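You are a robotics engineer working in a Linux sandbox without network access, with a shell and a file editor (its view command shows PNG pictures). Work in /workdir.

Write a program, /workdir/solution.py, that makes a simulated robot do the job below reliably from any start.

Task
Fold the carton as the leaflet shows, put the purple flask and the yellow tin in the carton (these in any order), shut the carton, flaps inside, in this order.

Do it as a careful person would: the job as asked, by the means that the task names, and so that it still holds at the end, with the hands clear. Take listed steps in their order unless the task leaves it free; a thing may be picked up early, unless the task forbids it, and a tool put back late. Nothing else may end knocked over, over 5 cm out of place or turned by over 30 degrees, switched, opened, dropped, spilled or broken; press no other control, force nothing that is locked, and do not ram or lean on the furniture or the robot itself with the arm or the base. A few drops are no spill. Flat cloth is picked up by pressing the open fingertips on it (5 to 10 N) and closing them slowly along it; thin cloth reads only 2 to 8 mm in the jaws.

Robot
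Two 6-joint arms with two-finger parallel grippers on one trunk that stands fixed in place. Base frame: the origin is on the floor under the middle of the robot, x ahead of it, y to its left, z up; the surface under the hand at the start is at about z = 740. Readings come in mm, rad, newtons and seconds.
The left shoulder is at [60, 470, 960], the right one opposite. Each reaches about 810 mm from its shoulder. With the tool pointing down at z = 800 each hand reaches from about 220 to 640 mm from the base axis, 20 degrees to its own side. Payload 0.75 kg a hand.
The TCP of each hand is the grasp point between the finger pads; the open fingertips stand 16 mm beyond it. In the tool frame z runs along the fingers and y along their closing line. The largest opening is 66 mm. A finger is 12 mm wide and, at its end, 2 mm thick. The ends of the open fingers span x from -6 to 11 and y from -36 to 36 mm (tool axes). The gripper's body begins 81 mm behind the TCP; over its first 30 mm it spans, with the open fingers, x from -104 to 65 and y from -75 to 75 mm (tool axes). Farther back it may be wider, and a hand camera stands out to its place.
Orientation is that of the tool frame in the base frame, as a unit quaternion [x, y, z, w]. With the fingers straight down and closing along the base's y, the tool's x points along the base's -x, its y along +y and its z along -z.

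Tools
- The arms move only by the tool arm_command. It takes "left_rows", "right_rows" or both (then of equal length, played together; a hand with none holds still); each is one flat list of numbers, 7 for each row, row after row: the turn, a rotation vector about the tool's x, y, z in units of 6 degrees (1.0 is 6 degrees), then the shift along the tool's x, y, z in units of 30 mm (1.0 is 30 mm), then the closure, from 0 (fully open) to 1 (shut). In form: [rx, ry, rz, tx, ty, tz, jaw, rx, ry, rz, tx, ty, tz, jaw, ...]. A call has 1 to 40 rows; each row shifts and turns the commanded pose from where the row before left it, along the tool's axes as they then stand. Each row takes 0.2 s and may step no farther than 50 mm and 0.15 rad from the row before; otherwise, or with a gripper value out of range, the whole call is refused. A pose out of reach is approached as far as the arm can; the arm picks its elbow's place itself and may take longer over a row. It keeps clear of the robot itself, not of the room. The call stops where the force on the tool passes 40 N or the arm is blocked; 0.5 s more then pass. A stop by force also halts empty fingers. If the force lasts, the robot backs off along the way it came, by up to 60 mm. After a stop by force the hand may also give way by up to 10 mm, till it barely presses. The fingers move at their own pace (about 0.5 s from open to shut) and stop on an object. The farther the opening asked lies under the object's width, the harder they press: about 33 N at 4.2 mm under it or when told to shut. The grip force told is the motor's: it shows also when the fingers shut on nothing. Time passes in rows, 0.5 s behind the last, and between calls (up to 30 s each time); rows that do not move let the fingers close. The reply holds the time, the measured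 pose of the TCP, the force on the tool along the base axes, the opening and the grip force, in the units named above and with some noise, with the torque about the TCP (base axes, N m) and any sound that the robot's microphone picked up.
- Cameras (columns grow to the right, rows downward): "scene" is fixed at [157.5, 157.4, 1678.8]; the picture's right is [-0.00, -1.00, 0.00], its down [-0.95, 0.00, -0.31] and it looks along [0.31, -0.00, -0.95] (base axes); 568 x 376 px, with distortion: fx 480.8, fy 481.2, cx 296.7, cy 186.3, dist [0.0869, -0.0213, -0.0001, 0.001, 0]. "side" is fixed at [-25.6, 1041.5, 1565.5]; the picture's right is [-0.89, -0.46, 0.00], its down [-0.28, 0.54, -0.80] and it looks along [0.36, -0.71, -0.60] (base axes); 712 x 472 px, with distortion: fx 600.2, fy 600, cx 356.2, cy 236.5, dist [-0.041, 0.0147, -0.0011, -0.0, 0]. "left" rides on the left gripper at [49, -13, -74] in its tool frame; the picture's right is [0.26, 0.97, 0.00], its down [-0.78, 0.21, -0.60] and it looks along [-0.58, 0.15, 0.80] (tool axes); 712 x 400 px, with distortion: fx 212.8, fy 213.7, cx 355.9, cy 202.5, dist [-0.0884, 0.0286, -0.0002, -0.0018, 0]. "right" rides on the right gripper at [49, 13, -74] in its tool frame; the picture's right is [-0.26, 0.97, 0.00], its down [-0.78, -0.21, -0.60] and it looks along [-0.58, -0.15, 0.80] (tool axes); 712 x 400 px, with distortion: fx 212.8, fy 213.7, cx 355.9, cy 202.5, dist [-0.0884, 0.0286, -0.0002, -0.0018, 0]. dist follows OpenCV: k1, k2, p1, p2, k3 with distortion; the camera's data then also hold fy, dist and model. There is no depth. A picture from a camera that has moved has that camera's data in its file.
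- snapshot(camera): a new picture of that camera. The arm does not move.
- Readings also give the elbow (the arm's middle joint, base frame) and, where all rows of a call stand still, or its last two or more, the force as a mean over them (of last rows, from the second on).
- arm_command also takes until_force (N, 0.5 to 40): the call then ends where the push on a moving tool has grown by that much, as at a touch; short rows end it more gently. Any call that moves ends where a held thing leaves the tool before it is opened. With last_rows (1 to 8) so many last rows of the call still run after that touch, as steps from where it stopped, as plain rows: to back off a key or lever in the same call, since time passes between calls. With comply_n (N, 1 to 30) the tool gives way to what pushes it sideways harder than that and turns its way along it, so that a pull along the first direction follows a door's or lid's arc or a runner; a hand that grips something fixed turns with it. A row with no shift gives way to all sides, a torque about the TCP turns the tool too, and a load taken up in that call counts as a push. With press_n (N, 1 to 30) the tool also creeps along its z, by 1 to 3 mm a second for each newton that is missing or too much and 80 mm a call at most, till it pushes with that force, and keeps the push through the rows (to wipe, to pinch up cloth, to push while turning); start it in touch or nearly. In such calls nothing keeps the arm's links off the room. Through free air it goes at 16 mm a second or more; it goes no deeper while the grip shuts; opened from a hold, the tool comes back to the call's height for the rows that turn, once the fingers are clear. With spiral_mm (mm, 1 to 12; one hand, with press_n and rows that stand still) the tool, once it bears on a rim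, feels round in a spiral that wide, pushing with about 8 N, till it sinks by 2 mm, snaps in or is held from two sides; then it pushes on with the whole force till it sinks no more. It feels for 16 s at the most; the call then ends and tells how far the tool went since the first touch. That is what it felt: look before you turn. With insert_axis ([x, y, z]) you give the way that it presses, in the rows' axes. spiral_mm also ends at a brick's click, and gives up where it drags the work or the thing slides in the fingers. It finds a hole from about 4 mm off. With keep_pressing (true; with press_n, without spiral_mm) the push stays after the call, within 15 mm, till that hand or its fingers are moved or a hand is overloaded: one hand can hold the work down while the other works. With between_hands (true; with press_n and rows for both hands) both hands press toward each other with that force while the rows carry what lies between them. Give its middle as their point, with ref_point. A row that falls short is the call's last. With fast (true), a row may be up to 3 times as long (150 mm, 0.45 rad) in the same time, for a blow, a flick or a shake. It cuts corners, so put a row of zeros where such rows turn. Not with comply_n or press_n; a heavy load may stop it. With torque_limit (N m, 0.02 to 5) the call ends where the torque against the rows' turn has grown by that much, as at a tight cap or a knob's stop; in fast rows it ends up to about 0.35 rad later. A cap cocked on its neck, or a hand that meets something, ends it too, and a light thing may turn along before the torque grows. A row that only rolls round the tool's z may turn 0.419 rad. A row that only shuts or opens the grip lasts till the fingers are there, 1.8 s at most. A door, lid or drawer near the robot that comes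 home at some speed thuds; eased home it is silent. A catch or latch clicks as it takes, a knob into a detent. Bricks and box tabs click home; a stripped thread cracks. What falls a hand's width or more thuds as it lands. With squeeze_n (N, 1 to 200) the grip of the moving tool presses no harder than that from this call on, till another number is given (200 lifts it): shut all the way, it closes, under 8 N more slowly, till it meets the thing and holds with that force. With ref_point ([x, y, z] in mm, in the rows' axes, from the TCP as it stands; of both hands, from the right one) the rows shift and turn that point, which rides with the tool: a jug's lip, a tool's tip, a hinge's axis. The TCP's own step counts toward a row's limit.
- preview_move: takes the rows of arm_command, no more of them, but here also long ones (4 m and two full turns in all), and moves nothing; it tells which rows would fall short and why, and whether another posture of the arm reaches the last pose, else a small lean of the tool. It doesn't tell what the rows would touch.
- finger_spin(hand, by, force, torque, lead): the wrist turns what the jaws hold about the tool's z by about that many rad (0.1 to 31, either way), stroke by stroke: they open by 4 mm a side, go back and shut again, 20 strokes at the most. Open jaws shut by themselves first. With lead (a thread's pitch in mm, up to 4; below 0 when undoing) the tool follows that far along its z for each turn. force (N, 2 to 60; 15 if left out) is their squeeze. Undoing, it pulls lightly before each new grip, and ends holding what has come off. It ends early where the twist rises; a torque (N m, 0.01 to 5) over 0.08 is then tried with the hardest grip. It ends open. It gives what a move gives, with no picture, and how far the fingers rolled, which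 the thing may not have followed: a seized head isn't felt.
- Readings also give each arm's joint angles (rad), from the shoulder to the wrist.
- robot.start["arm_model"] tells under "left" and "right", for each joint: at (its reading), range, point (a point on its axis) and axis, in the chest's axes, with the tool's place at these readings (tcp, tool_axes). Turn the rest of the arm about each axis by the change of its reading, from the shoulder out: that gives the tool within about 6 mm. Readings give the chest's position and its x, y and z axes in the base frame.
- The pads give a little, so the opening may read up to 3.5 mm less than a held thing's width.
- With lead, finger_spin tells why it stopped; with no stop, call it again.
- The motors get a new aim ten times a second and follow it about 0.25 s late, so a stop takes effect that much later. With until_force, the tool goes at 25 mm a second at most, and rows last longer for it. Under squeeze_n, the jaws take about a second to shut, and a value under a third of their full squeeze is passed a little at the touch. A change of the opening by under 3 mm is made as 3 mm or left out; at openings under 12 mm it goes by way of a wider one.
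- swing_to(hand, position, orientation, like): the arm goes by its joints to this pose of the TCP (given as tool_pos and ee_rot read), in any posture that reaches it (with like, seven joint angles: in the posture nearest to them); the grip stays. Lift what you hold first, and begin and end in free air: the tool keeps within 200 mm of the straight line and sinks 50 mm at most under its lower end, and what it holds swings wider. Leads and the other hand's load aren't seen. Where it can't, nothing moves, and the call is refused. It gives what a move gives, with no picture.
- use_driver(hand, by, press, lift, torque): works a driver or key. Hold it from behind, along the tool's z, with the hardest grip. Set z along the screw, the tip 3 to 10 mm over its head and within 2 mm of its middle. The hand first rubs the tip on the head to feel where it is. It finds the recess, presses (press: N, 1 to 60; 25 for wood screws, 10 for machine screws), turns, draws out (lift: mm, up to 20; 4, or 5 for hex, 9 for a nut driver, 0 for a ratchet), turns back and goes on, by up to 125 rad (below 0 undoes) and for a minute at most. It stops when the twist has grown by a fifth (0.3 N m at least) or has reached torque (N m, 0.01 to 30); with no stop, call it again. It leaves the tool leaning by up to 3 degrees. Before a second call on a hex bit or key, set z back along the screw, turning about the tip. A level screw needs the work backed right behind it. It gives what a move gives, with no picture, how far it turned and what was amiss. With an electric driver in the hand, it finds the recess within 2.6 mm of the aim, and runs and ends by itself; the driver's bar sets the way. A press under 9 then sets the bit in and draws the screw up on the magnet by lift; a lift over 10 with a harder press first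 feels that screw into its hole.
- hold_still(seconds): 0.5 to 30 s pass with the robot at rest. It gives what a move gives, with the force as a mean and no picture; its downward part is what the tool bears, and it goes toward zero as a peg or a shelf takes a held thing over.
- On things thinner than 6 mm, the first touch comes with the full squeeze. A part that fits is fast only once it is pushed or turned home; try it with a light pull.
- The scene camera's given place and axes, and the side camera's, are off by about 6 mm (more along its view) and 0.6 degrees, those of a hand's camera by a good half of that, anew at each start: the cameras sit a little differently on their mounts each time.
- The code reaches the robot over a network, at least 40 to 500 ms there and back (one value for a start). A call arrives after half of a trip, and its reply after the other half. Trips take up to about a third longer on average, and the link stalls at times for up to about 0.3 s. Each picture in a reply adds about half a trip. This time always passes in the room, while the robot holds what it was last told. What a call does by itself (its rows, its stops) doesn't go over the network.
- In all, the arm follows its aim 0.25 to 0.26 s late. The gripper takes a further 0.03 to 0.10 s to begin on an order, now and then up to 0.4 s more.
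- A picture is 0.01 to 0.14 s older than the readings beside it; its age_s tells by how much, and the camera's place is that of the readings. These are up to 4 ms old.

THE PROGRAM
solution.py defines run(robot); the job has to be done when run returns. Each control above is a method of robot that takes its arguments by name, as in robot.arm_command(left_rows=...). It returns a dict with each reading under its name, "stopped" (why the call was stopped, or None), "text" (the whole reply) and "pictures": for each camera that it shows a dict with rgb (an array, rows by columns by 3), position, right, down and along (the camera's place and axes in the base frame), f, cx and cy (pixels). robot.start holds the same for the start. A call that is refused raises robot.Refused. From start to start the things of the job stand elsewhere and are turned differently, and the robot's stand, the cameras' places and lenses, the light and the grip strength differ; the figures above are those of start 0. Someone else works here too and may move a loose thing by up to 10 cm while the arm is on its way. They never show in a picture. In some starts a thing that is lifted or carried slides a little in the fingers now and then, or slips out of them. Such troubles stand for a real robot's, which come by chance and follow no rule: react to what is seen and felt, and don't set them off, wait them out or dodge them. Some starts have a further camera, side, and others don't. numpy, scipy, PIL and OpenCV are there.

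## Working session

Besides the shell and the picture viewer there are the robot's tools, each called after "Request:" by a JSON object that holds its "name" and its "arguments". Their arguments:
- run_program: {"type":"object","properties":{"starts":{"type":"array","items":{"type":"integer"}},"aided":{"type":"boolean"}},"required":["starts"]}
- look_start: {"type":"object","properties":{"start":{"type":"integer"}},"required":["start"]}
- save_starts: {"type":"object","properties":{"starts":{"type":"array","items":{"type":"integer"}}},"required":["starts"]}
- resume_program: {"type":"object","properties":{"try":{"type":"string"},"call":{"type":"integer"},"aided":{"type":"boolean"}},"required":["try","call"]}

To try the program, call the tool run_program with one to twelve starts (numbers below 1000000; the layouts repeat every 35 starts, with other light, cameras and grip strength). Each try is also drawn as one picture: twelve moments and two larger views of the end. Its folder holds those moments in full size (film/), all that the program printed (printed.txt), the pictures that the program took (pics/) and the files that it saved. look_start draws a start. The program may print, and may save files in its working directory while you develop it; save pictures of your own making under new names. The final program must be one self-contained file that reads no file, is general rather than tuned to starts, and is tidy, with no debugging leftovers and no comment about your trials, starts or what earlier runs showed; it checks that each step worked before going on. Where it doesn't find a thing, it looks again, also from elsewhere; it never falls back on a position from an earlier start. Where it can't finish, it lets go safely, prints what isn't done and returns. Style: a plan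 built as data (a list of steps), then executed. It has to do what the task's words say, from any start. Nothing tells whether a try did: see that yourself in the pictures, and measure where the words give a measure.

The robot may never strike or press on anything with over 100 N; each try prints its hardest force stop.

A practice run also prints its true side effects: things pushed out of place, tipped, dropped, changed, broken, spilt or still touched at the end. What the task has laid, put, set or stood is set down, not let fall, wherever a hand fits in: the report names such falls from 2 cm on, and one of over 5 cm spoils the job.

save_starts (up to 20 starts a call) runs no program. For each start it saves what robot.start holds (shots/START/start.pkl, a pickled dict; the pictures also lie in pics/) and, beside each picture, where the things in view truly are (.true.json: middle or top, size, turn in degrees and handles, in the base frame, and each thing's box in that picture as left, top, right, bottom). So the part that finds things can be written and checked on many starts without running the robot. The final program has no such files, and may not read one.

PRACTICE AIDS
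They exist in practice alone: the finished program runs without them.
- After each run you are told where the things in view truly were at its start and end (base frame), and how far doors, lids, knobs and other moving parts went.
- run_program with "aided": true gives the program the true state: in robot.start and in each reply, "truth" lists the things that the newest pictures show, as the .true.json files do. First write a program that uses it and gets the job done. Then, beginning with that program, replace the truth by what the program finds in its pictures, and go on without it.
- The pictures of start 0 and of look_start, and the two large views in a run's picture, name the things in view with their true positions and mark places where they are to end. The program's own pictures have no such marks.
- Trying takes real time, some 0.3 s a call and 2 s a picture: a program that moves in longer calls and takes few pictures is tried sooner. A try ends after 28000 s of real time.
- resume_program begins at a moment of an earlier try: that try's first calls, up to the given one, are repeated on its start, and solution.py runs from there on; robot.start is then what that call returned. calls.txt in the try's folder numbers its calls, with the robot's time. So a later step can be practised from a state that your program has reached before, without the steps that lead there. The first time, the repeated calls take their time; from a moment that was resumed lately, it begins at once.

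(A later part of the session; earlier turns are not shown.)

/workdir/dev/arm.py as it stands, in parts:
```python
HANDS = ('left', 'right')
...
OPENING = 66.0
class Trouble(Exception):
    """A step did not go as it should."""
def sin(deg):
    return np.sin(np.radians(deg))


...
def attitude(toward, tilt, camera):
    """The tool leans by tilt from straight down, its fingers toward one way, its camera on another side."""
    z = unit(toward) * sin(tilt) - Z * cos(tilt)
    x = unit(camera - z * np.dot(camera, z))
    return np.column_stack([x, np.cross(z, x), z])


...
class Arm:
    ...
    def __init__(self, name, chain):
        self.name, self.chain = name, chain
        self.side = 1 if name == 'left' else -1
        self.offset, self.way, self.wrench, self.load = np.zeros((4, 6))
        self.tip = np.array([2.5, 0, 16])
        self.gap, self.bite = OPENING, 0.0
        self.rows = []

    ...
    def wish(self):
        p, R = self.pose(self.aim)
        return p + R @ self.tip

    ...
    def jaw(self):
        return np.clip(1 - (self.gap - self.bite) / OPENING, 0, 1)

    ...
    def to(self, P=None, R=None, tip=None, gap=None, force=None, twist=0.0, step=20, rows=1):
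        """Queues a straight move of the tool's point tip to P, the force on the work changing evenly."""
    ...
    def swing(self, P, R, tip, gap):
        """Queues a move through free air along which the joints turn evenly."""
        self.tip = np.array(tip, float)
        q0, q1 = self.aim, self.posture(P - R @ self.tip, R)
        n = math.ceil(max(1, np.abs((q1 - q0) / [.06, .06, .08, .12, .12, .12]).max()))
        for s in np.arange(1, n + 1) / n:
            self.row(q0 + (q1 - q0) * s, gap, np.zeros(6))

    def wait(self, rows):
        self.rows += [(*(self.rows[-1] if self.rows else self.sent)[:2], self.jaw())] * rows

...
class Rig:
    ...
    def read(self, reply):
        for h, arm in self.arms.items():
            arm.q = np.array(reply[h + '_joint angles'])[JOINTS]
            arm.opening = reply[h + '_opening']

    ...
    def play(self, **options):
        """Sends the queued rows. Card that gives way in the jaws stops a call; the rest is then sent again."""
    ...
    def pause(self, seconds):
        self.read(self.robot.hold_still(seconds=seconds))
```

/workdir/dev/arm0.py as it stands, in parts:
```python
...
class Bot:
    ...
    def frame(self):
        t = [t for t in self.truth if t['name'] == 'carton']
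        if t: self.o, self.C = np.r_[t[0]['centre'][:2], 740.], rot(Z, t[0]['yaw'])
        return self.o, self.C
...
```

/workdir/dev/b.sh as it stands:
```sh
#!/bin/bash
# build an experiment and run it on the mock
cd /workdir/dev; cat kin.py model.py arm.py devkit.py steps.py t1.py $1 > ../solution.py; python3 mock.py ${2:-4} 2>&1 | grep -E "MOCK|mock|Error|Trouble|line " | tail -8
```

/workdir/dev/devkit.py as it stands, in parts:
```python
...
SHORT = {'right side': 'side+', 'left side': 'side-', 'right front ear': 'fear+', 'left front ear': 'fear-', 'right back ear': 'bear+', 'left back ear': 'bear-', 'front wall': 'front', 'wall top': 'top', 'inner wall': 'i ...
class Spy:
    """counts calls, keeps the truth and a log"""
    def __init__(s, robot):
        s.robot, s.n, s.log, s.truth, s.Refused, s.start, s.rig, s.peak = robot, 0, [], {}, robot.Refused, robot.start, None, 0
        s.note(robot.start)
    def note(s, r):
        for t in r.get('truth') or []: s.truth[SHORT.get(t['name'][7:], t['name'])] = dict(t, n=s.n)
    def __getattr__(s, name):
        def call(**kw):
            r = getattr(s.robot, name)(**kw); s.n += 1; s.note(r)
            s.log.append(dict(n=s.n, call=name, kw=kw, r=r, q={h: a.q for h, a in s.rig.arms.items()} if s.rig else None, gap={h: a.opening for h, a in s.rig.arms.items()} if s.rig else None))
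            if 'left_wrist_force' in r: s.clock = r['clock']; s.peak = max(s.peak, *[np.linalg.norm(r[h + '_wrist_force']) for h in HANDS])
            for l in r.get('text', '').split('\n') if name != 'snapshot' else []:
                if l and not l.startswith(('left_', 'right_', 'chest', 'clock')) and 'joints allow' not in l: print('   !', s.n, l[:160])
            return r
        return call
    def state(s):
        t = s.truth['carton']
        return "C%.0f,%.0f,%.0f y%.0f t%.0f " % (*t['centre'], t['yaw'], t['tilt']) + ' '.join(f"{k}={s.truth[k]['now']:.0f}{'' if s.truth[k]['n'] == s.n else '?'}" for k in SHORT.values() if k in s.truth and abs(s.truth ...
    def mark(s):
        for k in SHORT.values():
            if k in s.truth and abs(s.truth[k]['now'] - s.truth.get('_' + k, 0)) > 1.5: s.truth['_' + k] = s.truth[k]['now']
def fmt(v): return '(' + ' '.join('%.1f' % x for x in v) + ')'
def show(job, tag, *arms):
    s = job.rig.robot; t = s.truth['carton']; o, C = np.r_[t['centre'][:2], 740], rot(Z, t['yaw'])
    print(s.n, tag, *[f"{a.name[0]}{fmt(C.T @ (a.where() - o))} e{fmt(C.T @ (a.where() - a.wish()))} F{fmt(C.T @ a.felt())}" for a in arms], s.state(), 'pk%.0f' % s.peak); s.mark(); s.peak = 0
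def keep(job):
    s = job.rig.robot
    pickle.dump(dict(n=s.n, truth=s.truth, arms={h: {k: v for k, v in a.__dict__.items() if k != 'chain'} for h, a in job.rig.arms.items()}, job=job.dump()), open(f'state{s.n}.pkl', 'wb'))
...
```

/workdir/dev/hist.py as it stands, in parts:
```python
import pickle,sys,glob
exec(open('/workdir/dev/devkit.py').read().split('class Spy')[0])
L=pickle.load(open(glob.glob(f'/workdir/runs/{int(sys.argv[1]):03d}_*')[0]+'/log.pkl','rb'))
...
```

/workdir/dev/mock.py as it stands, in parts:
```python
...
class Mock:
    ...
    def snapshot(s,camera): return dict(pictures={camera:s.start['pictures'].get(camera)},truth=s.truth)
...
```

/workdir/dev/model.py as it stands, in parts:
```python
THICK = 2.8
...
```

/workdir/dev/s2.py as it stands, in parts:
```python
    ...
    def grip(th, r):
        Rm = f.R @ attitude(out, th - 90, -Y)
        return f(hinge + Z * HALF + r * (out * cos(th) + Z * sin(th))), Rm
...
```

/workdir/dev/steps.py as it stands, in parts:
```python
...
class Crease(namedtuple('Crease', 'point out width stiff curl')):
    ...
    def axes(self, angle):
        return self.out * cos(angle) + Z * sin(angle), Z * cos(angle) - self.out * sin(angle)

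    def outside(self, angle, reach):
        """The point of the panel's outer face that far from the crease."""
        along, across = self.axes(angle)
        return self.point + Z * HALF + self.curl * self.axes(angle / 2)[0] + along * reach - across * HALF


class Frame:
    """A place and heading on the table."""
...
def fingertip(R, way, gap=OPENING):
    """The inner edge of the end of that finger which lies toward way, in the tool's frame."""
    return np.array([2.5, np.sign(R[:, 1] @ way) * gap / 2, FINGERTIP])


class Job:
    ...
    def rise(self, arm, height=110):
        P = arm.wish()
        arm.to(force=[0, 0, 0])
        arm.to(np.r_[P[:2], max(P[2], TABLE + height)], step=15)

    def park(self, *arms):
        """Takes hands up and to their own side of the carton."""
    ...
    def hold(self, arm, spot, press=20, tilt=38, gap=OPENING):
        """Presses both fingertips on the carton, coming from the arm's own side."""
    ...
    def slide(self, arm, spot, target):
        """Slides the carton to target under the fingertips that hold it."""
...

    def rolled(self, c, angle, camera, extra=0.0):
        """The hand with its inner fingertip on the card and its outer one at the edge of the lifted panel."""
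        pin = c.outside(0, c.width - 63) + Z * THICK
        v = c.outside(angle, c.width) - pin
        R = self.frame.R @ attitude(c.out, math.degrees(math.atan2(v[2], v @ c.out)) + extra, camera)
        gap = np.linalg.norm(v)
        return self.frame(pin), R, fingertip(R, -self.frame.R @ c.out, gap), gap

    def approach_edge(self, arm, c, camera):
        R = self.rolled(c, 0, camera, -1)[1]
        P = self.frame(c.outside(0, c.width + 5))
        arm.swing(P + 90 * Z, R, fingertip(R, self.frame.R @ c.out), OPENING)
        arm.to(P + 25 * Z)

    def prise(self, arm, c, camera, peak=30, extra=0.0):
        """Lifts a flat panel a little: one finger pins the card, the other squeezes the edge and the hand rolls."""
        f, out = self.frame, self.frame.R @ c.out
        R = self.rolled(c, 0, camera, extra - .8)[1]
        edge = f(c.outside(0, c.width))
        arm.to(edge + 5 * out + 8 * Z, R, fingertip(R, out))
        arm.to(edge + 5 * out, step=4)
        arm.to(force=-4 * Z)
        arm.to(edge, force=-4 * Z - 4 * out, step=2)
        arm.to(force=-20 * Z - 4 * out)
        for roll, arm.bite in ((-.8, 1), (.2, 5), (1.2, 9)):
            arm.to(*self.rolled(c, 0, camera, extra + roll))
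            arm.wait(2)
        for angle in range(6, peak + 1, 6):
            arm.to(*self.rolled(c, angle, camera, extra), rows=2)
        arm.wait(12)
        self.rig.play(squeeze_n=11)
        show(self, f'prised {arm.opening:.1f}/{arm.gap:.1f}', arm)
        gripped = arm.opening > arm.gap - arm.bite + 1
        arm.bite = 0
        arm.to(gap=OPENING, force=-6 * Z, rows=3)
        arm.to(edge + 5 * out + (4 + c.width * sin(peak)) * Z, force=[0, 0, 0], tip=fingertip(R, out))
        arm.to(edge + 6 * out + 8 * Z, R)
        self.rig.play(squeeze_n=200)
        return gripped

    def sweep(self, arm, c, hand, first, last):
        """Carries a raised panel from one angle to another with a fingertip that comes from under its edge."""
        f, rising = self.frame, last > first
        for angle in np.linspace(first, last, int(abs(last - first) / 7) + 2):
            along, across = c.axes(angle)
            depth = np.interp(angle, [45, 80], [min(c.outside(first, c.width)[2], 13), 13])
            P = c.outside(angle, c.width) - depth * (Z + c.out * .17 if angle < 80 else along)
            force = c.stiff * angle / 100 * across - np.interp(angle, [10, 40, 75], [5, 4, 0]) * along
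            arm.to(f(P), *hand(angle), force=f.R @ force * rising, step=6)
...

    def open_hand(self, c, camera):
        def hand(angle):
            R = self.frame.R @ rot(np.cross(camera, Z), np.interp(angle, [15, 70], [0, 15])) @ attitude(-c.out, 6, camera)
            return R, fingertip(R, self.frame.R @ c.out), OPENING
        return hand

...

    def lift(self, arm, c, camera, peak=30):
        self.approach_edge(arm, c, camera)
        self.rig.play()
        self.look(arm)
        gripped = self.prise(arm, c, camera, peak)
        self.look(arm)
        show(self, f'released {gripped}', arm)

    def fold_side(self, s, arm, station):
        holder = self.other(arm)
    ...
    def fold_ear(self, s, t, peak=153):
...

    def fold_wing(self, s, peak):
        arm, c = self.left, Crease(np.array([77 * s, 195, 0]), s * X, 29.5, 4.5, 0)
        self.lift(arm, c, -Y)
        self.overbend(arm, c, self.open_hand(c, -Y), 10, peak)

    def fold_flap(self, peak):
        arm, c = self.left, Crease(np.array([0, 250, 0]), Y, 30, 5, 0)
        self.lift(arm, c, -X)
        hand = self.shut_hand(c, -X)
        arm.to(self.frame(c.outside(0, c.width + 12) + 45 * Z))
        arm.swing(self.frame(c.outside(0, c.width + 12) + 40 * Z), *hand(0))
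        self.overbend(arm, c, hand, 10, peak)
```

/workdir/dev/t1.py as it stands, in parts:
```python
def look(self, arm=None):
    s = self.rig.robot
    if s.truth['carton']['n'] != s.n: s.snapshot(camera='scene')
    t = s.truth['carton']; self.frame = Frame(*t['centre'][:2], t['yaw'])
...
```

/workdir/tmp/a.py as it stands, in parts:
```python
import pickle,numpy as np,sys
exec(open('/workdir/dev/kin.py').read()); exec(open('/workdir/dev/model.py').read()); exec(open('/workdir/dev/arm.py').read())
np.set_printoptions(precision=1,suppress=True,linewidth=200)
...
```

Request:
{"name": "resume_program", "arguments": {"try": "031_start4", "call": 91, "aided": true}}

```text
start 4: the program ran to its end; ended at 314 s after 25 calls; force stops 0; side effects: none; picture: runs/034_start4/film.png
truly, at the start (base frame, mm): carton middle [344.0, -38.0, 741.0], turned 6.0 degrees; purple flask middle [524.0, 21.0, 753.0], turned 123.0 degrees; carton inside top [344.0, -36.0, 743.0], turned 6.0 degrees; yellow tin middle [525.0, -186.0, 753.0], turned -146.0 degrees; carton lid middle [324.0, 142.0, 741.0], turned to 0.0 degrees (shut 90.0, open 0.0); carton back wall middle [334.0, 55.0, 741.0], turned to -0.0 degrees (shut 90.0, open 0.0); carton right lid wing middle [414.0, 155.0, 741.0], turned to 0.0 degrees (shut 90.0, open 0.0); carton left lid wing middle [233.0, 135.0, 741.0], turned to 0.0 degrees (shut 90.0, open 0.0); carton right back ear middle [434.0, 65.0, 741.0], turned to 0.0 degrees (shut 90.0, open 0.0); carton lid flap middle [314.0, 225.0, 741.0], turned to 0.0 degrees (shut 90.0, open 0.0); carton inner wall middle [360.0, -175.0, 741.0], turned to 0.0 degrees (shut 90.0, open 0.0); carton left back ear middle [234.0, 43.0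, 741.0], turned to 0.0 degrees (shut 90.0, open 0.0); carton wall top middle [357.0, -153.0, 741.0], turned to 0.0 degrees (shut 90.0, open 0.0); carton front wall middle [355.0, -130.0, 741.0], turned to -0.0 degrees (shut 90.0, open 0.0); carton left front ear middle [255.0, -143.0, 741.0], turned to 0.0 degrees (shut 90.0, open 0.0); battery cell middle [350.0, -372.0, 752.0], turned -90.0 degrees
truly, at the end (base frame, mm): carton middle [351.0, -48.0, 742.0], turned 4.0 degrees; purple flask middle [524.0, 21.0, 753.0], turned 123.0 degrees; carton inside top [351.0, -46.0, 743.0], turned 4.0 degrees; yellow tin middle [525.0, -186.0, 753.0], turned -146.0 degrees; carton wall top middle [356.0, -119.0, 780.0], turned to 84.5 degrees (shut 90.0, open 0.0); battery cell middle [350.0, -372.0, 752.0], turned -90.0 degrees; carton front wall middle [356.0, -122.0, 761.0], turned to 89.2 degrees (shut 90.0, open 0.0); carton lid middle [337.0, 133.0, 742.0], turned to 0.3 degrees (shut 90.0, open 0.0); carton left front ear middle [298.0, -123.0, 761.0], turned to 89.5 degrees (shut 90.0, open 0.0); carton inner wall middle [356.0, -115.0, 761.0], turned to 94.4 degrees (shut 90.0, open 0.0); carton lid flap middle [331.0, 216.0, 742.0], turned to 0.0 degrees (shut 90.0, open 0.0); carton right front ear middle [415.0, -114.0, 761.0], turned to 89.5 degrees (shut 90.0, open 0.0); carton right lid wing middle [428.0, 142.0, 742.0], turned to 0.0 degrees (shut 90.0, open 0.0); carton left lid wing middle [246.0, 129.0, 742.0], turned to -0.0 degrees (shut 90.0, open 0.0); large gear middle [225.0, -365.0, 752.0], turned 90.0 degrees; carton left back ear middle [281.0, 30.0, 761.0], turned to 56.7 degrees (shut 90.0, open 0.0)
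truly, parts that move: carton lid turns from 90 (shut) to 0 (open) degrees: 0 at the start, 0 to 0.3 on the way, 0.3 at the end; carton back wall turns from 90 (shut) to 0 (open) degrees: -0 at the start, -0.3 to -0 on the way, -0.3 at the end; carton right lid wing turns from 90 (shut) to 0 (open) degrees: 0 at the start, 0 to 0 on the way, 0 at the end; carton left lid wing turns from 90 (shut) to 0 (open) degrees: 0 at the start, 0 to 0 on the way, -0 at the end; carton right back ear turns from 90 (shut) to 0 (open) degrees: 0 at the start, 0 to 0 on the way, 0 at the end; carton lid flap turns from 90 (shut) to 0 (open) degrees: 0 at the start, 0 to 0 on the way, 0 at the end; carton inner wall turns from 90 (shut) to 0 (open) degrees: 0 at the start, 0 to 94.4 on the way, 94.4 at the end; carton left back ear turns from 90 (shut) to 0 (open) degrees: 0 at the start, 0 to 56.7 on the way, 56.7 at the end
), ', 26, 27, 28, 29, 30, 31, 32, 33, 34, 35, 36, 37, 38, 39, 40 (row 20: ')
60 ear+6 775 (array([224.,  60., 775.]), ', 29, 30, 31, 32, 33, 34, 35, 36, 37, 38, 39, 40 (row 23: the arm woul')
60 ear-10 750 (array([264.,  60., 750.]), ', 19, 20, 21, 22, 23, 24, 25, 26, 27, 28, 29, 30, 31, 32, 33, 34, 35, ')
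60 ear-10 775 (array([244.,  60., 775.]), ', 24, 25, 26, 27, 28, 29, 30, 31, 32, 33, 34, 35, 36, 37, 38, 39, 40 (')
60 vert 750 (array([232.,  60., 750.]), ', 28, 29, 30, 31, 32, 33, 34, 35, 36, 37, 38, 39, 40 (row 22: the arm ')
60 vert 775 (array([232.,  60., 775.]), ', 28, 29, 30, 31, 32, 33, 34, 35, 36, 37, 38, 39, 40 (row 22: the arm ')
-40 ear 750 (array([248., -40., 750.]), ', 24, 25, 26, 27, 28, 29, 30, 31, 32, 33, 34, 35, 36, 37, 38, 39, 40 (')
-40 ear 775 (array([232., -40., 775.]), ', 28, 29, 30, 31, 32, 33, 34, 35, 36, 37, 38, 39, 40 (row 22: the arm ')
-40 ear+6 750 (array([228., -40., 750.]), ', 28, 29, 30, 31, 32, 33, 34, 35, 36, 37, 38, 39, 40 (row 22: the arm ')
-40 ear+6 775 (array([224., -40., 775.]), ', 30, 31, 32, 33, 34, 35, 36, 37, 38, 39, 40 (row 24: the arm would me')
-40 ear-10 750 (array([264., -40., 750.]), ', 20, 21, 22, 23, 24, 25, 26, 27, 28, 29, 30, 31, 32, 33, 34, 35, 36, ')
-40 ear-10 775 (array([244., -40., 775.]), ', 25, 26, 27, 28, 29, 30, 31, 32, 33, 34, 35, 36, 37, 38, 39, 40 (row ')
-40 vert 750 (array([232., -40., 750.]), ', 28, 29, 30, 31, 32, 33, 34, 35, 36, 37, 38, 39, 40 (row 22: the arm ')
-40 vert 775 (array([232., -40., 775.]), ', 28, 29, 30, 31, 32, 33, 34, 35, 36, 37, 38, 39, 40 (row 22: the arm ')
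200 ear 750 (array([248., 200., 750.]), ', 22, 23, 24, 25, 26, 27, 28, 29, 30, 31, 32, 33, 34, 35, 36, 37, 38, ')
200 ear 775 (array([232., 200., 775.]), ', 26, 27, 28, 29, 30, 31, 32, 33, 34, 35, 36, 37, 38, 39, 40 (row 20: ')
200 ear+6 750 (array([232., 200., 750.]), ', 26, 27, 28, 29, 30, 31, 32, 33, 34, 35, 36, 37, 38, 39, 40 (row 20: ')
200 ear+6 775 (array([228., 200., 775.]), ', 27, 28, 29, 30, 31, 32, 33, 34, 35, 36, 37, 38, 39, 40 (row 21: the ')
200 ear-10 750 (array([264., 200., 750.]), ', 18, 19, 20, 21, 22, 23, 24, 25, 26, 27, 28, 29, 30, 31, 32, 33, 34, ')
200 ear-10 775 (array([244., 200., 775.]), ', 23, 24, 25, 26, 27, 28, 29, 30, 31, 32, 33, 34, 35, 36, 37, 38, 39, ')
200 vert 750 (array([232., 200., 750.]), ', 27, 28, 29, 30, 31, 32, 33, 34, 35, 36, 37, 38, 39, 40 (row 21: the ')
200 vert 775 (array([232., 200., 775.]), ', 27, 28, 29, 30, 31, 32, 33, 34, 35, 36, 37, 38, 39, 40 (row 21: the ')
```

```bash
cd /workdir; cat > dev/s1.py <<'E'
RESUME = (31, 91)
def script(job, rig, s, L, R):
    job.hold(R, (0, -5)); job.slide(R, (0, -5), Frame(370, -55, 0)); rig.play(); job.look(); show(job, 'slid', R)
    job.fold_ear(-1, 1); job.park(L); job.rise(R)
    job.hold(R, (0, 140), tilt=42); rig.play(); job.look(); keep(job)
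    job.fold_wing(1, 135); job.fold_wing(-1, 135); keep(job)
    job.fold_flap(150)
    job.park(L, R); rig.play(); s.snapshot(camera='scene'); show(job, 'end'); keep(job)
E
dev/b.sh s1.py
```

```text
mock time 140.00000000000003
```

Request:
{"name": "resume_program", "arguments": {"try": "031_start4", "call": 91, "aided": true}}

```text
start 4: the program crashed; ended at 430 s after 26 calls; force stops 1, the hardest at 40 N; side effects: none; picture: runs/035_start4/film.png
truly, at the start (base frame, mm): carton middle [344.0, -38.0, 741.0], turned 6.0 degrees; purple flask middle [524.0, 21.0, 753.0], turned 123.0 degrees; carton inside top [344.0, -36.0, 743.0], turned 6.0 degrees; yellow tin middle [525.0, -186.0, 753.0], turned -146.0 degrees; carton lid middle [324.0, 142.0, 741.0], turned to 0.0 degrees (shut 90.0, open 0.0); carton back wall middle [334.0, 55.0, 741.0], turned to -0.0 degrees (shut 90.0, open 0.0); carton right lid wing middle [414.0, 155.0, 741.0], turned to 0.0 degrees (shut 90.0, open 0.0); carton left lid wing middle [233.0, 135.0, 741.0], turned to 0.0 degrees (shut 90.0, open 0.0); carton right back ear middle [434.0, 65.0, 741.0], turned to 0.0 degrees (shut 90.0, open 0.0); carton lid flap middle [314.0, 225.0, 741.0], turned to 0.0 degrees (shut 90.0, open 0.0); carton inner wall middle [360.0, -175.0, 741.0], turned to 0.0 degrees (shut 90.0, open 0.0); carton left back ear middle [234.0, 43.0, 741.0], turned to 0.0 degrees (shut 90.0, open 0.0); carton wall top middle [357.0, -153.0, 741.0], turned to 0.0 degrees (shut 90.0, open 0.0); carton front wall middle [355.0, -130.0, 741.0], turned to -0.0 degrees (shut 90.0, open 0.0); carton left front ear middle [255.0, -143.0, 741.0], turned to 0.0 degrees (shut 90.0,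 open 0.0); battery cell middle [350.0, -372.0, 752.0], turned -90.0 degrees
truly, at the end (base frame, mm): carton middle [365.0, -57.0, 742.0], turned 3.0 degrees; purple flask middle [524.0, 21.0, 753.0], turned 123.0 degrees; carton inside top [365.0, -55.0, 743.0], turned 3.0 degrees; yellow tin middle [525.0, -186.0, 753.0], turned -146.0 degrees; carton lid flap middle [351.0, 208.0, 742.0], turned to 0.4 degrees (shut 90.0, open 0.0); carton lid middle [355.0, 124.0, 741.0], turned to 0.1 degrees (shut 90.0, open 0.0); carton back wall middle [360.0, 36.0, 742.0], turned to -0.1 degrees (shut 90.0, open 0.0); carton right back ear middle [421.0, 19.0, 761.0], turned to 84.2 degrees (shut 90.0, open 0.0); carton left back ear middle [302.0, 13.0, 760.0], turned to 84.7 degrees (shut 90.0, open 0.0); carton right lid wing middle [435.0, 131.0, 755.0], turned to 76.8 degrees (shut 90.0, open 0.0); carton left lid wing middle [270.0, 122.0, 753.0], turned to 55.9 degrees (shut 90.0, open 0.0); carton right side middle [447.0, -52.0, 761.0], turned to 88.5 degrees (shut 90.0, open 0.0); carton left side middle [284.0, -61.0, 761.0], turned to 91.9 degrees (shut 90.0, open 0.0); carton inner wall middle [369.0, -124.0, 761.0], turned to 94.2 degrees (shut 90.0, open 0.0); carton wall top middle [369.0, -128.0, 780.0], turned to 84.7 degrees (shut 90.0, open 0.0); carton front wall middle [369.0, -131.0, 761.0], turned to 89.2 degrees (shut 90.0, open 0.0)
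truly, parts that move: carton lid turns from 90 (shut) to 0 (open) degrees: 0 at the start, -0.1 to 0.3 on the way, 0.1 at the end; carton back wall turns from 90 (shut) to 0 (open) degrees: -0 at the start, -0.3 to 0.1 on the way, -0.1 at the end; carton right lid wing turns from 90 (shut) to 0 (open) degrees: 0 at the start, 0 to 132.7 on the way, 76.8 at the end; carton left lid wing turns from 90 (shut) to 0 (open) degrees: 0 at the start, 0 to 99.7 on the way, 55.9 at the end; carton right back ear turns from 90 (shut) to 0 (open) degrees: 0 at the start, 0 to 84.3 on the way, 84.2 at the end; carton lid flap turns from 90 (shut) to 0 (open) degrees: 0 at the start, 0 to 0.4 on the way, 0.4 at the end; carton inner wall turns from 90 (shut) to 0 (open) degrees: 0 at the start, 0 to 94.4 on the way, 94.2 at the end; carton left back ear turns from 90 (shut) to 0 (open) degrees: 0 at the start, 0 to 147.1 on the way, 84.7 at the end
 l(47.7 194.4 3.7) e(0.8 0.2 0.9) F(-4.1 0.5 -19.3) C362,-53,742 y4 t0 wing+=29 pk29
102 released True l(116.9 192.7 10.2) e(1.0 -0.3 2.1) F(-0.2 -0.0 -1.1) C362,-53,742 y4 t0 wing+=11 pk23
103 peak l(64.5 193.4 19.6) e(-1.9 -1.6 5.5) F(-0.7 -2.5 -11.6) r(-0.0 142.2 2.0) e(-4.6 0.4 -0.8) F(-0.2 -2.7 -17.5) C362,-53,742 y4 t0 wing+=130 pk23
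104 held l(63.6 193.2 18.9) e(-2.7 -1.8 4.9) F(-1.2 -1.3 -9.7) C362,-53,742 y4 t0 wing+=133 pk23
105 done l(92.0 195.1 68.8) e(1.9 0.1 -1.2) F(-0.9 0.1 0.5) C362,-53,742 y4 t0 wing+=77 pk23
108 prised 56.6/61.0 l(-47.9 195.8 2.9) e(-4.4 0.8 0.1) F(5.4 -0.7 -20.5) C362,-53,742 y4 t0 wing-=29 pk25
109 released True l(-112.1 195.3 8.0) e(0.4 0.3 0.0) F(0.5 -0.8 -1.5) C362,-53,742 y4 t0 wing-=11 pk24
110 peak l(-77.2 196.5 14.8) e(-4.7 -1.5 0.8) F(9.0 -1.0 -8.7) r(0.8 141.9 2.2) e(1.5 -4.1 -0.6) F(0.3 3.6 -19.4) C365,-57,742 y3 t0 wing-=93 pk23
111 held l(-75.1 196.9 14.4) e(-2.6 -1.0 0.4) F(7.2 -1.1 -7.4) C365,-57,742 y3 t0 wing-=100 pk24
112 done l(-97.5 196.6 69.0) e(-1.2 -1.0 -1.1) F(1.6 1.1 0.4) C365,-57,742 y3 t0 wing-=56 pk24
115 prised 52.4/61.0 l(-0.3 221.4 2.3) e(-0.3 4.4 -0.5) F(-0.8 -2.9 -16.8) C365,-57,742 y3 t0  pk23
116 released False l(-0.5 284.9 7.4) e(-0.5 -1.1 -0.6) F(0.9 -0.3 -1.5) C365,-57,742 y3 t0  pk25
   ! 117 stops so far: 1, the hardest at 40 N
   ! 117 stopped in row 21 (left hand): the force on the tool passed its limit at 40 N (the readings are from after the stop); the commanded pose is now the measured one
Traceback (most recent call last):
  File "solution.py", line 632, in run
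    script(job, rig, s, job.left, job.right)
    ~~~~~~^^^^^^^^^^^^^^^^^^^^^^^^^^^^^^^^^^
  File "solution.py", line 641, in script
    job.fold_flap(150)
    ~~~~~~~~~~~~~^^^^^
  File "solution.py", line 610, in fold_flap
    self.overbend(arm, c, hand, 10, peak)
    ~~~~~~~~~~~~~^^^^^^^^^^^^^^^^^^^^^^^^
  File "solution.py", line 473, in overbend
    self.rig.play()
    ~~~~~~~~~~~~~^^
  File "solution.py", line 296, in play
    raise Trouble(f"a move was cut short: {reply['stopped'] or 'out of reach'}")
<run_path>.Trouble: a move was cut short: stopped in row 21 (left hand): the force on the tool passed its limit at 40 N (the readings are from after the stop); the commanded pose is now the measured one
```

```bash
cd /workdir; ls runs/035_start4/*.pkl; python3 - <<'E'
s=open('dev/steps.py').read()
a=s.index("    def rolled("); b=s.index("    def open_hand")
s=s[:a]+'''    def approach_edge(self, arm, c, camera):
        R = self.frame.R @ attitude(c.out, -5, camera)
        P = self.frame(c.outside(0, c.width + 5))
        arm.swing(P + 90 * Z, R, fingertip(R, self.frame.R @ c.out), OPENING)
        arm.to(P + 25 * Z)

    def prise(self, arm, c, camera, peak=30, extra=0.0):
        """Lifts a flat panel a little: one finger pins the card, the other squeezes the edge and the hand rolls."""
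        f, out = self.frame, self.frame.R @ c.out
        edge = f(c.outside(0, c.width))

        def hand(roll, gap, way):
            R = f.R @ attitude(c.out, roll + extra, camera)
            return R, fingertip(R, way, gap), gap
        arm.to(edge + 5 * out + 8 * Z, *hand(-5.5, OPENING, out))
        arm.to(edge + 5 * out, step=4)
        arm.to(force=-4 * Z)
        arm.to(edge, force=-4 * Z - 4 * out, step=2)
        arm.to(force=-18 * Z - 4 * out)
        for k in range(1, 6):
            arm.to(edge, *hand(-5.5 + 1.2 * k, OPENING - 3.3 * k, out))
            arm.wait(2)
        arm.bite = 5
        arm.wait(3)
        self.rig.play(squeeze_n=11)
        gripped = arm.opening > arm.gap - arm.bite + 2
        show(self, f'scan {arm.opening:.1f}/{arm.gap:.1f}', arm)
        if gripped:
            pin = c.outside(0, c.width - arm.opening) + Z * THICK
            arm.bite = 9
            for angle in range(6, peak + 1, 6):
                v = c.outside(angle, c.width) - pin
                arm.to(f(pin), *hand(math.degrees(math.atan2(v[2], v @ c.out)), np.linalg.norm(v), -out), force=-20 * Z - 3 * out, rows=2)
            arm.wait(12)
            self.rig.play()
            gripped = arm.opening > arm.gap - arm.bite + 2
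            show(self, f'prised {arm.opening:.1f}/{arm.gap:.1f}', arm)
        arm.bite = 0
        arm.to(gap=OPENING, force=-6 * Z, rows=3)
        arm.to(edge + 5 * out + (4 + c.width * sin(peak)) * Z, force=[0, 0, 0], tip=hand(0, OPENING, out)[1])
        arm.to(edge + 6 * out + 8 * Z, *hand(-5, OPENING, out))
        self.rig.play(squeeze_n=200)
        return gripped

    def sweep(self, arm, c, hand, first, last):
        """Carries a raised panel from one angle to another with a fingertip that comes from under its edge."""
        f, rising = self.frame, last > first
        most = c.width / 2 - 6
        for angle in np.linspace(first, last, int(abs(last - first) / 7) + 2):
            along, across = c.axes(angle)
            depth = np.interp(angle, [45, 80], [min(c.outside(first, c.width)[2], most), most])
            P = c.outside(angle, c.width) - depth * (Z + c.out * .17 if angle < 80 else along)
            force = c.stiff * angle / 100 * across - np.interp(angle, [10, 40, 75], [5, 4, 0]) * along
            arm.to(f(P), *hand(angle), force=f.R @ force * rising, step=6)

    def overbend(self, arm, c, hand, first, peak):
        """Bends a raised panel so far past its place, and so long, that it springs back to that place."""
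        f = self.frame
        self.holder.to(force=-self.press * Z + 3 * f.R @ c.out)
        arm.to(f(c.outside(0, c.width + 6) + 8 * Z), *hand(first))
        arm.to(f(c.outside(0, c.width + 4) + Z), step=3)
        self.sweep(arm, c, hand, first, peak)
        self.rig.play()
        show(self, 'peak', arm, self.holder)
        self.rig.pause(5)
        show(self, 'held', arm)
        self.sweep(arm, c, hand, peak, .55 * peak)
        arm.to(arm.wish() + f.R @ c.out * 6)
        self.rise(arm, 70)
        self.holder.to(force=-self.press * Z)
        self.rig.play()
        show(self, 'done', arm)

'''+s[b:]
s=s.replace("""    def lift(self, arm, c, camera, peak=30):""","""    def lift(self, arm, c, camera, peak=30, extra=0):""").replace("gripped = self.prise(arm, c, camera, peak)","gripped = self.prise(arm, c, camera, peak, extra)")
s=s.replace("""        show(self, f'released {gripped}', arm)
""","""        show(self, f'released {gripped}', arm)
        if not gripped and type(self.rig.robot.robot).__name__ != 'Mock': raise Trouble('no grip')
""")
s=s.replace("def fold_wing(self, s, peak):","def fold_wing(self, s, peak, extra=0):").replace("self.lift(arm, c, -Y)","self.lift(arm, c, -Y, 30, extra)")
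open('dev/steps.py','w').write(s)
E
cat > dev/s1.py <<'E'
RESUME = (35, 99)
def script(job, rig, s, L, R):
    job.fold_wing(1, 135, 1.5); job.fold_wing(-1, 135, -1.5); keep(job)
    job.fold_flap(150)
    job.park(L, R); rig.play(); s.snapshot(camera='scene'); show(job, 'end'); keep(job)
E
dev/b.sh s1.py
```

```text
runs/035_start4/log.pkl
runs/035_start4/state112.pkl
runs/035_start4/state98.pkl
  File "/workdir/dev/mock.py", line 39, in <module>
    m=Mock(int(sys.argv[1])); runpy.run_path('/workdir/solution.py')['run'](m); print('mock time',m.t)
  File "/workdir/solution.py", line 634, in run
  File "/workdir/solution.py", line 332, in restore
FileNotFoundError: [Errno 2] No such file or directory: '/workdir/runs/035_start4/state99.pkl'
```

```bash
cd /workdir; sed -i 's/(35, 99)/(35, 98)/' dev/s1.py; dev/b.sh s1.py
```

```text
mock time 113.60000000000001
```

Request:
{"name": "resume_program", "arguments": {"try": "035_start4", "call": 98, "aided": true}}

```text
start 4: the program crashed; ended at 369 s after 5 calls; force stops 0; side effects: kit box lid is still touched; picture: runs/036_start4/film.png
truly, at the start (base frame, mm): carton middle [344.0, -38.0, 741.0], turned 6.0 degrees; purple flask middle [524.0, 21.0, 753.0], turned 123.0 degrees; carton inside top [344.0, -36.0, 743.0], turned 6.0 degrees; yellow tin middle [525.0, -186.0, 753.0], turned -146.0 degrees; carton lid middle [324.0, 142.0, 741.0], turned to 0.0 degrees (shut 90.0, open 0.0); carton back wall middle [334.0, 55.0, 741.0], turned to -0.0 degrees (shut 90.0, open 0.0); carton right lid wing middle [414.0, 155.0, 741.0], turned to 0.0 degrees (shut 90.0, open 0.0); carton left lid wing middle [233.0, 135.0, 741.0], turned to 0.0 degrees (shut 90.0, open 0.0); carton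 right back ear middle [434.0, 65.0, 741.0], turned to 0.0 degrees (shut 90.0, open 0.0); carton lid flap middle [314.0, 225.0, 741.0], turned to 0.0 degrees (shut 90.0, open 0.0); carton inner wall middle [360.0, -175.0, 741.0], turned to 0.0 degrees (shut 90.0, open 0.0); carton left back ear middle [234.0, 43.0, 741.0], turned to 0.0 degrees (shut 90.0, open 0.0); carton wall top middle [357.0, -153.0, 741.0], turned to 0.0 degrees (shut 90.0, open 0.0); carton front wall middle [355.0, -130.0, 741.0], turned to -0.0 degrees (shut 90.0, open 0.0); carton left front ear middle [255.0, -143.0, 741.0], turned to 0.0 degrees (shut 90.0, open 0.0); battery cell middle [350.0, -372.0, 752.0], turned -90.0 degrees
truly, at the end (base frame, mm): carton middle [362.0, -54.0, 742.0], turned 4.0 degrees; purple flask middle [524.0, 21.0, 753.0], turned 123.0 degrees; carton inside top [362.0, -52.0, 743.0], turned 4.0 degrees; yellow tin middle [525.0, -186.0, 753.0], turned -146.0 degrees; carton right lid wing middle [441.0, 135.0, 742.0], turned to 3.5 degrees (shut 90.0, open 0.0); carton lid middle [351.0, 127.0, 741.0], turned to 0.2 degrees (shut 90.0, open 0.0); carton back wall middle [356.0, 40.0, 741.0], turned to -0.2 degrees (shut 90.0, open 0.0); carton right back ear middle [418.0, 23.0, 761.0], turned to 84.3 degrees (shut 90.0, open 0.0); carton left back ear middle [298.0, 15.0, 760.0], turned to 84.7 degrees (shut 90.0, open 0.0); carton left lid wing middle [260.0, 124.0, 742.0], turned to 0.2 degrees (shut 90.0, open 0.0); carton lid flap middle [346.0, 211.0, 742.0], turned to 0.2 degrees (shut 90.0, open 0.0); carton right side middle [444.0, -49.0, 761.0], turned to 88.5 degrees (shut 90.0, open 0.0); carton left side middle [281.0, -58.0, 761.0], turned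 to 92.0 degrees (shut 90.0, open 0.0); carton inner wall middle [366.0, -121.0, 761.0], turned to 94.2 degrees (shut 90.0, open 0.0); carton wall top middle [366.0, -125.0, 780.0], turned to 84.6 degrees (shut 90.0, open 0.0); carton front wall middle [366.0, -128.0, 761.0], turned to 89.2 degrees (shut 90.0, open 0.0)
truly, parts that move: carton lid turns from 90 (shut) to 0 (open) degrees: 0 at the start, -0.1 to 0.3 on the way, 0.2 at the end; carton back wall turns from 90 (shut) to 0 (open) degrees: -0 at the start, -0.3 to 0.1 on the way, -0.2 at the end; carton right lid wing turns from 90 (shut) to 0 (open) degrees: 0 at the start, 0 to 8.2 on the way, 3.5 at the end; carton left lid wing turns from 90 (shut) to 0 (open) degrees: 0 at the start, 0 to 0.2 on the way, 0.2 at the end; carton right back ear turns from 90 (shut) to 0 (open) degrees: 0 at the start, 0 to 84.3 on the way, 84.3 at the end; carton lid flap turns from 90 (shut) to 0 (open) degrees: 0 at the start, 0 to 0.2 on the way, 0.2 at the end; carton inner wall turns from 90 (shut) to 0 (open) degrees: 0 at the start, 0 to 94.4 on the way, 94.2 at the end; carton left back ear turns from 90 (shut) to 0 (open) degrees: 0 at the start, 0 to 147.1 on the way, 84.7 at the end
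101 scan 62.1/49.5 l(105.0 196.0 3.8) e(-1.5 1.0 3.8) F(2.8 -3.1 -23.7) C362,-53,742 y3 t0 wing+=8 pk26
102 prised 50.4/60.1 l(43.0 196.0 3.0) e(-1.4 1.0 0.2) F(-0.5 0.4 -18.2) C362,-53,742 y3 t0 wing+=4 pk21
103 released False l(116.9 192.9 8.9) e(0.9 -1.1 0.9) F(-0.1 -0.0 -1.3) C362,-54,742 y4 t0  pk22
Traceback (most recent call last):
  File "solution.py", line 640, in run
    script(job, rig, s, job.left, job.right)
    ~~~~~~^^^^^^^^^^^^^^^^^^^^^^^^^^^^^^^^^^
  File "solution.py", line 645, in script
    job.fold_wing(1, 135, 1.5); job.fold_wing(-1, 135, -1.5); keep(job)
    ~~~~~~~~~~~~~^^^^^^^^^^^^^
  File "solution.py", line 609, in fold_wing
    self.lift(arm, c, -Y, 30, extra)
    ~~~~~~~~~^^^^^^^^^^^^^^^^^^^^^^^
  File "solution.py", line 509, in lift
    if not gripped and type(self.rig.robot.robot).__name__ != 'Mock': raise Trouble('no grip')
                                                                      ^^^^^^^^^^^^^^^^^^^^^^^^
<run_path>.Trouble: no grip
```

```bash
cd /workdir; python3 - <<'E'
s=open('dev/arm.py').read()
s=s.replace("self.gap, self.bite = OPENING, 0.0","self.gap, self.clench = OPENING, OPENING")
s=s.replace("return np.clip(1 - (self.gap - self.bite) / OPENING, 0, 1)","return np.clip(1 - min(self.gap, self.clench) / OPENING, 0, 1)")
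open('dev/arm.py','w').write(s)
s=open('dev/steps.py').read()
s=s.replace("arm.bite = 5\n","arm.clench = 44\n").replace("            arm.bite = 9\n            for angle","            for angle").replace("arm.opening > arm.gap - arm.bite + 2","arm.opening > arm.clench + 2").replace("arm.bite = 0","arm.clench = OPENING").replace("arm.bite = 9","arm.clench = 0")
open('dev/steps.py','w').write(s)
E
grep -n bite dev/arm.py dev/steps.py; dev/b.sh s1.py
```

```text
mock time 113.60000000000001
```

Request:
{"name": "resume_program", "arguments": {"try": "035_start4", "call": 98, "aided": true}}

```text
start 4: the program crashed; ended at 369 s after 5 calls; force stops 0; side effects: kit box lid is still touched; picture: runs/037_start4/film.png
truly, at the start (base frame, mm): carton middle [344.0, -38.0, 741.0], turned 6.0 degrees; purple flask middle [524.0, 21.0, 753.0], turned 123.0 degrees; carton inside top [344.0, -36.0, 743.0], turned 6.0 degrees; yellow tin middle [525.0, -186.0, 753.0], turned -146.0 degrees; carton lid middle [324.0, 142.0, 741.0], turned to 0.0 degrees (shut 90.0, open 0.0); carton back wall middle [334.0, 55.0, 741.0], turned to -0.0 degrees (shut 90.0, open 0.0); carton right lid wing middle [414.0, 155.0, 741.0], turned to 0.0 degrees (shut 90.0, open 0.0); carton left lid wing middle [233.0, 135.0, 741.0], turned to 0.0 degrees (shut 90.0, open 0.0); carton right back ear middle [434.0, 65.0, 741.0], turned to 0.0 degrees (shut 90.0, open 0.0); carton lid flap middle [314.0, 225.0, 741.0], turned to 0.0 degrees (shut 90.0, open 0.0); carton inner wall middle [360.0, -175.0, 741.0], turned to 0.0 degrees (shut 90.0, open 0.0); carton left back ear middle [234.0, 43.0, 741.0], turned to 0.0 degrees (shut 90.0, open 0.0); carton wall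 top middle [357.0, -153.0, 741.0], turned to 0.0 degrees (shut 90.0, open 0.0); carton front wall middle [355.0, -130.0, 741.0], turned to -0.0 degrees (shut 90.0, open 0.0); carton left front ear middle [255.0, -143.0, 741.0], turned to 0.0 degrees (shut 90.0, open 0.0); battery cell middle [350.0, -372.0, 752.0], turned -90.0 degrees
truly, at the end (base frame, mm): carton middle [362.0, -54.0, 742.0], turned 3.0 degrees; purple flask middle [524.0, 21.0, 753.0], turned 123.0 degrees; carton inside top [362.0, -52.0, 743.0], turned 3.0 degrees; yellow tin middle [525.0, -186.0, 753.0], turned -146.0 degrees; carton right lid wing middle [442.0, 135.0, 742.0], turned to 3.0 degrees (shut 90.0, open 0.0); carton lid middle [351.0, 127.0, 741.0], turned to 0.2 degrees (shut 90.0, open 0.0); carton back wall middle [356.0, 40.0, 741.0], turned to -0.2 degrees (shut 90.0, open 0.0); carton right back ear middle [418.0, 23.0, 761.0], turned to 84.3 degrees (shut 90.0, open 0.0); carton left back ear middle [298.0, 15.0, 760.0], turned to 84.7 degrees (shut 90.0, open 0.0); carton left lid wing middle [260.0, 124.0, 742.0], turned to 0.2 degrees (shut 90.0, open 0.0); carton lid flap middle [346.0, 211.0, 742.0], turned to 0.2 degrees (shut 90.0, open 0.0); carton right side middle [444.0, -49.0, 761.0], turned to 88.5 degrees (shut 90.0, open 0.0); carton left side middle [281.0, -58.0, 761.0], turned to 92.0 degrees (shut 90.0, open 0.0); carton inner wall middle [366.0, -121.0, 761.0], turned to 94.2 degrees (shut 90.0, open 0.0); carton wall top middle [366.0, -125.0, 780.0], turned to 84.6 degrees (shut 90.0, open 0.0); carton front wall middle [366.0, -128.0, 761.0], turned to 89.2 degrees (shut 90.0, open 0.0)
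truly, parts that move: carton lid turns from 90 (shut) to 0 (open) degrees: 0 at the start, 0 to 0.2 on the way, 0.2 at the end; carton back wall turns from 90 (shut) to 0 (open) degrees: -0 at the start, -0.2 to -0 on the way, -0.2 at the end; carton right lid wing turns from 90 (shut) to 0 (open) degrees: 0 at the start, 0 to 7.4 on the way, 3 at the end; carton left lid wing turns from 90 (shut) to 0 (open) degrees: 0 at the start, 0 to 0.2 on the way, 0.2 at the end; carton right back ear turns from 90 (shut) to 0 (open) degrees: 0 at the start, 0 to 84.3 on the way, 84.3 at the end; carton lid flap turns from 90 (shut) to 0 (open) degrees: 0 at the start, 0 to 0.2 on the way, 0.2 at the end; carton inner wall turns from 90 (shut) to 0 (open) degrees: 0 at the start, 0 to 94.3 on the way, 94.2 at the end; carton left back ear turns from 90 (shut) to 0 (open) degrees: 0 at the start, 0 to 84.7 on the way, 84.7 at the end
101 scan 62.3/49.5 l(105.6 196.2 3.8) e(-1.0 1.2 3.8) F(3.7 -3.9 -24.9) C362,-53,742 y3 t0 wing+=7 pk26
102 prised 43.9/60.3 l(43.1 196.9 3.0) e(-1.1 0.9 0.2) F(2.0 0.1 -18.9) C362,-54,742 y3 t0 wing+=3 pk21
103 released False l(111.7 195.6 8.7) e(-0.9 -0.4 0.6) F(-0.6 0.6 0.4) C362,-54,742 y3 t0  pk22
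Traceback (most recent call last):
  File "solution.py", line 639, in run
    script(job, rig, s, job.left, job.right)
    ~~~~~~^^^^^^^^^^^^^^^^^^^^^^^^^^^^^^^^^^
  File "solution.py", line 644, in script
    job.fold_wing(1, 135, 1.5); job.fold_wing(-1, 135, -1.5); keep(job)
    ~~~~~~~~~~~~~^^^^^^^^^^^^^
  File "solution.py", line 608, in fold_wing
    self.lift(arm, c, -Y, 30, extra)
    ~~~~~~~~~^^^^^^^^^^^^^^^^^^^^^^^
  File "solution.py", line 508, in lift
    if not gripped and type(self.rig.robot.robot).__name__ != 'Mock': raise Trouble('no grip')
                                                                      ^^^^^^^^^^^^^^^^^^^^^^^^
<run_path>.Trouble: no grip
```

```bash
cd /workdir; python3 - <<'E'
s=open('dev/steps.py').read()
s=s.replace("""force=-20 * Z - 3 * out, rows=2)
""","""force=-20 * Z - 3 * out, rows=2)
                if DEBUG: self.rig.play(); show(self, f'a{angle} {arm.opening:.1f}/{arm.gap:.1f} way{fmt(arm.way)}', arm)
""")
s=s.replace("""            arm.wait(2)
        arm.clench = 44""","""            arm.wait(2)
            if DEBUG: self.rig.play(squeeze_n=11); show(self, f'k{k} {arm.opening:.1f}/{arm.gap:.1f} way{fmt(arm.way)}', arm)
        arm.clench = 44""")
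open('dev/steps.py','w').write(s)
s=open('dev/devkit.py').read()
s=s.replace("class Spy:","DEBUG = False\nclass Spy:")
s=s.replace("s.state(), 'pk%.0f' % s.peak)","s.state(), 'g%.0f' % s.grip[arms[0].name] if arms else '', 'pk%.0f' % s.peak)")
s=s.replace("if 'left_wrist_force' in r: s.clock","if 'left_wrist_force' in r: s.grip = {h: r[h + '_grasp_force'] for h in HANDS}; s.clock")
open('dev/devkit.py','w').write(s)
E
sed -i '1a DEBUG = True' dev/s1.py; dev/b.sh s1.py
```

```text
mock time 137.60000000000005
```

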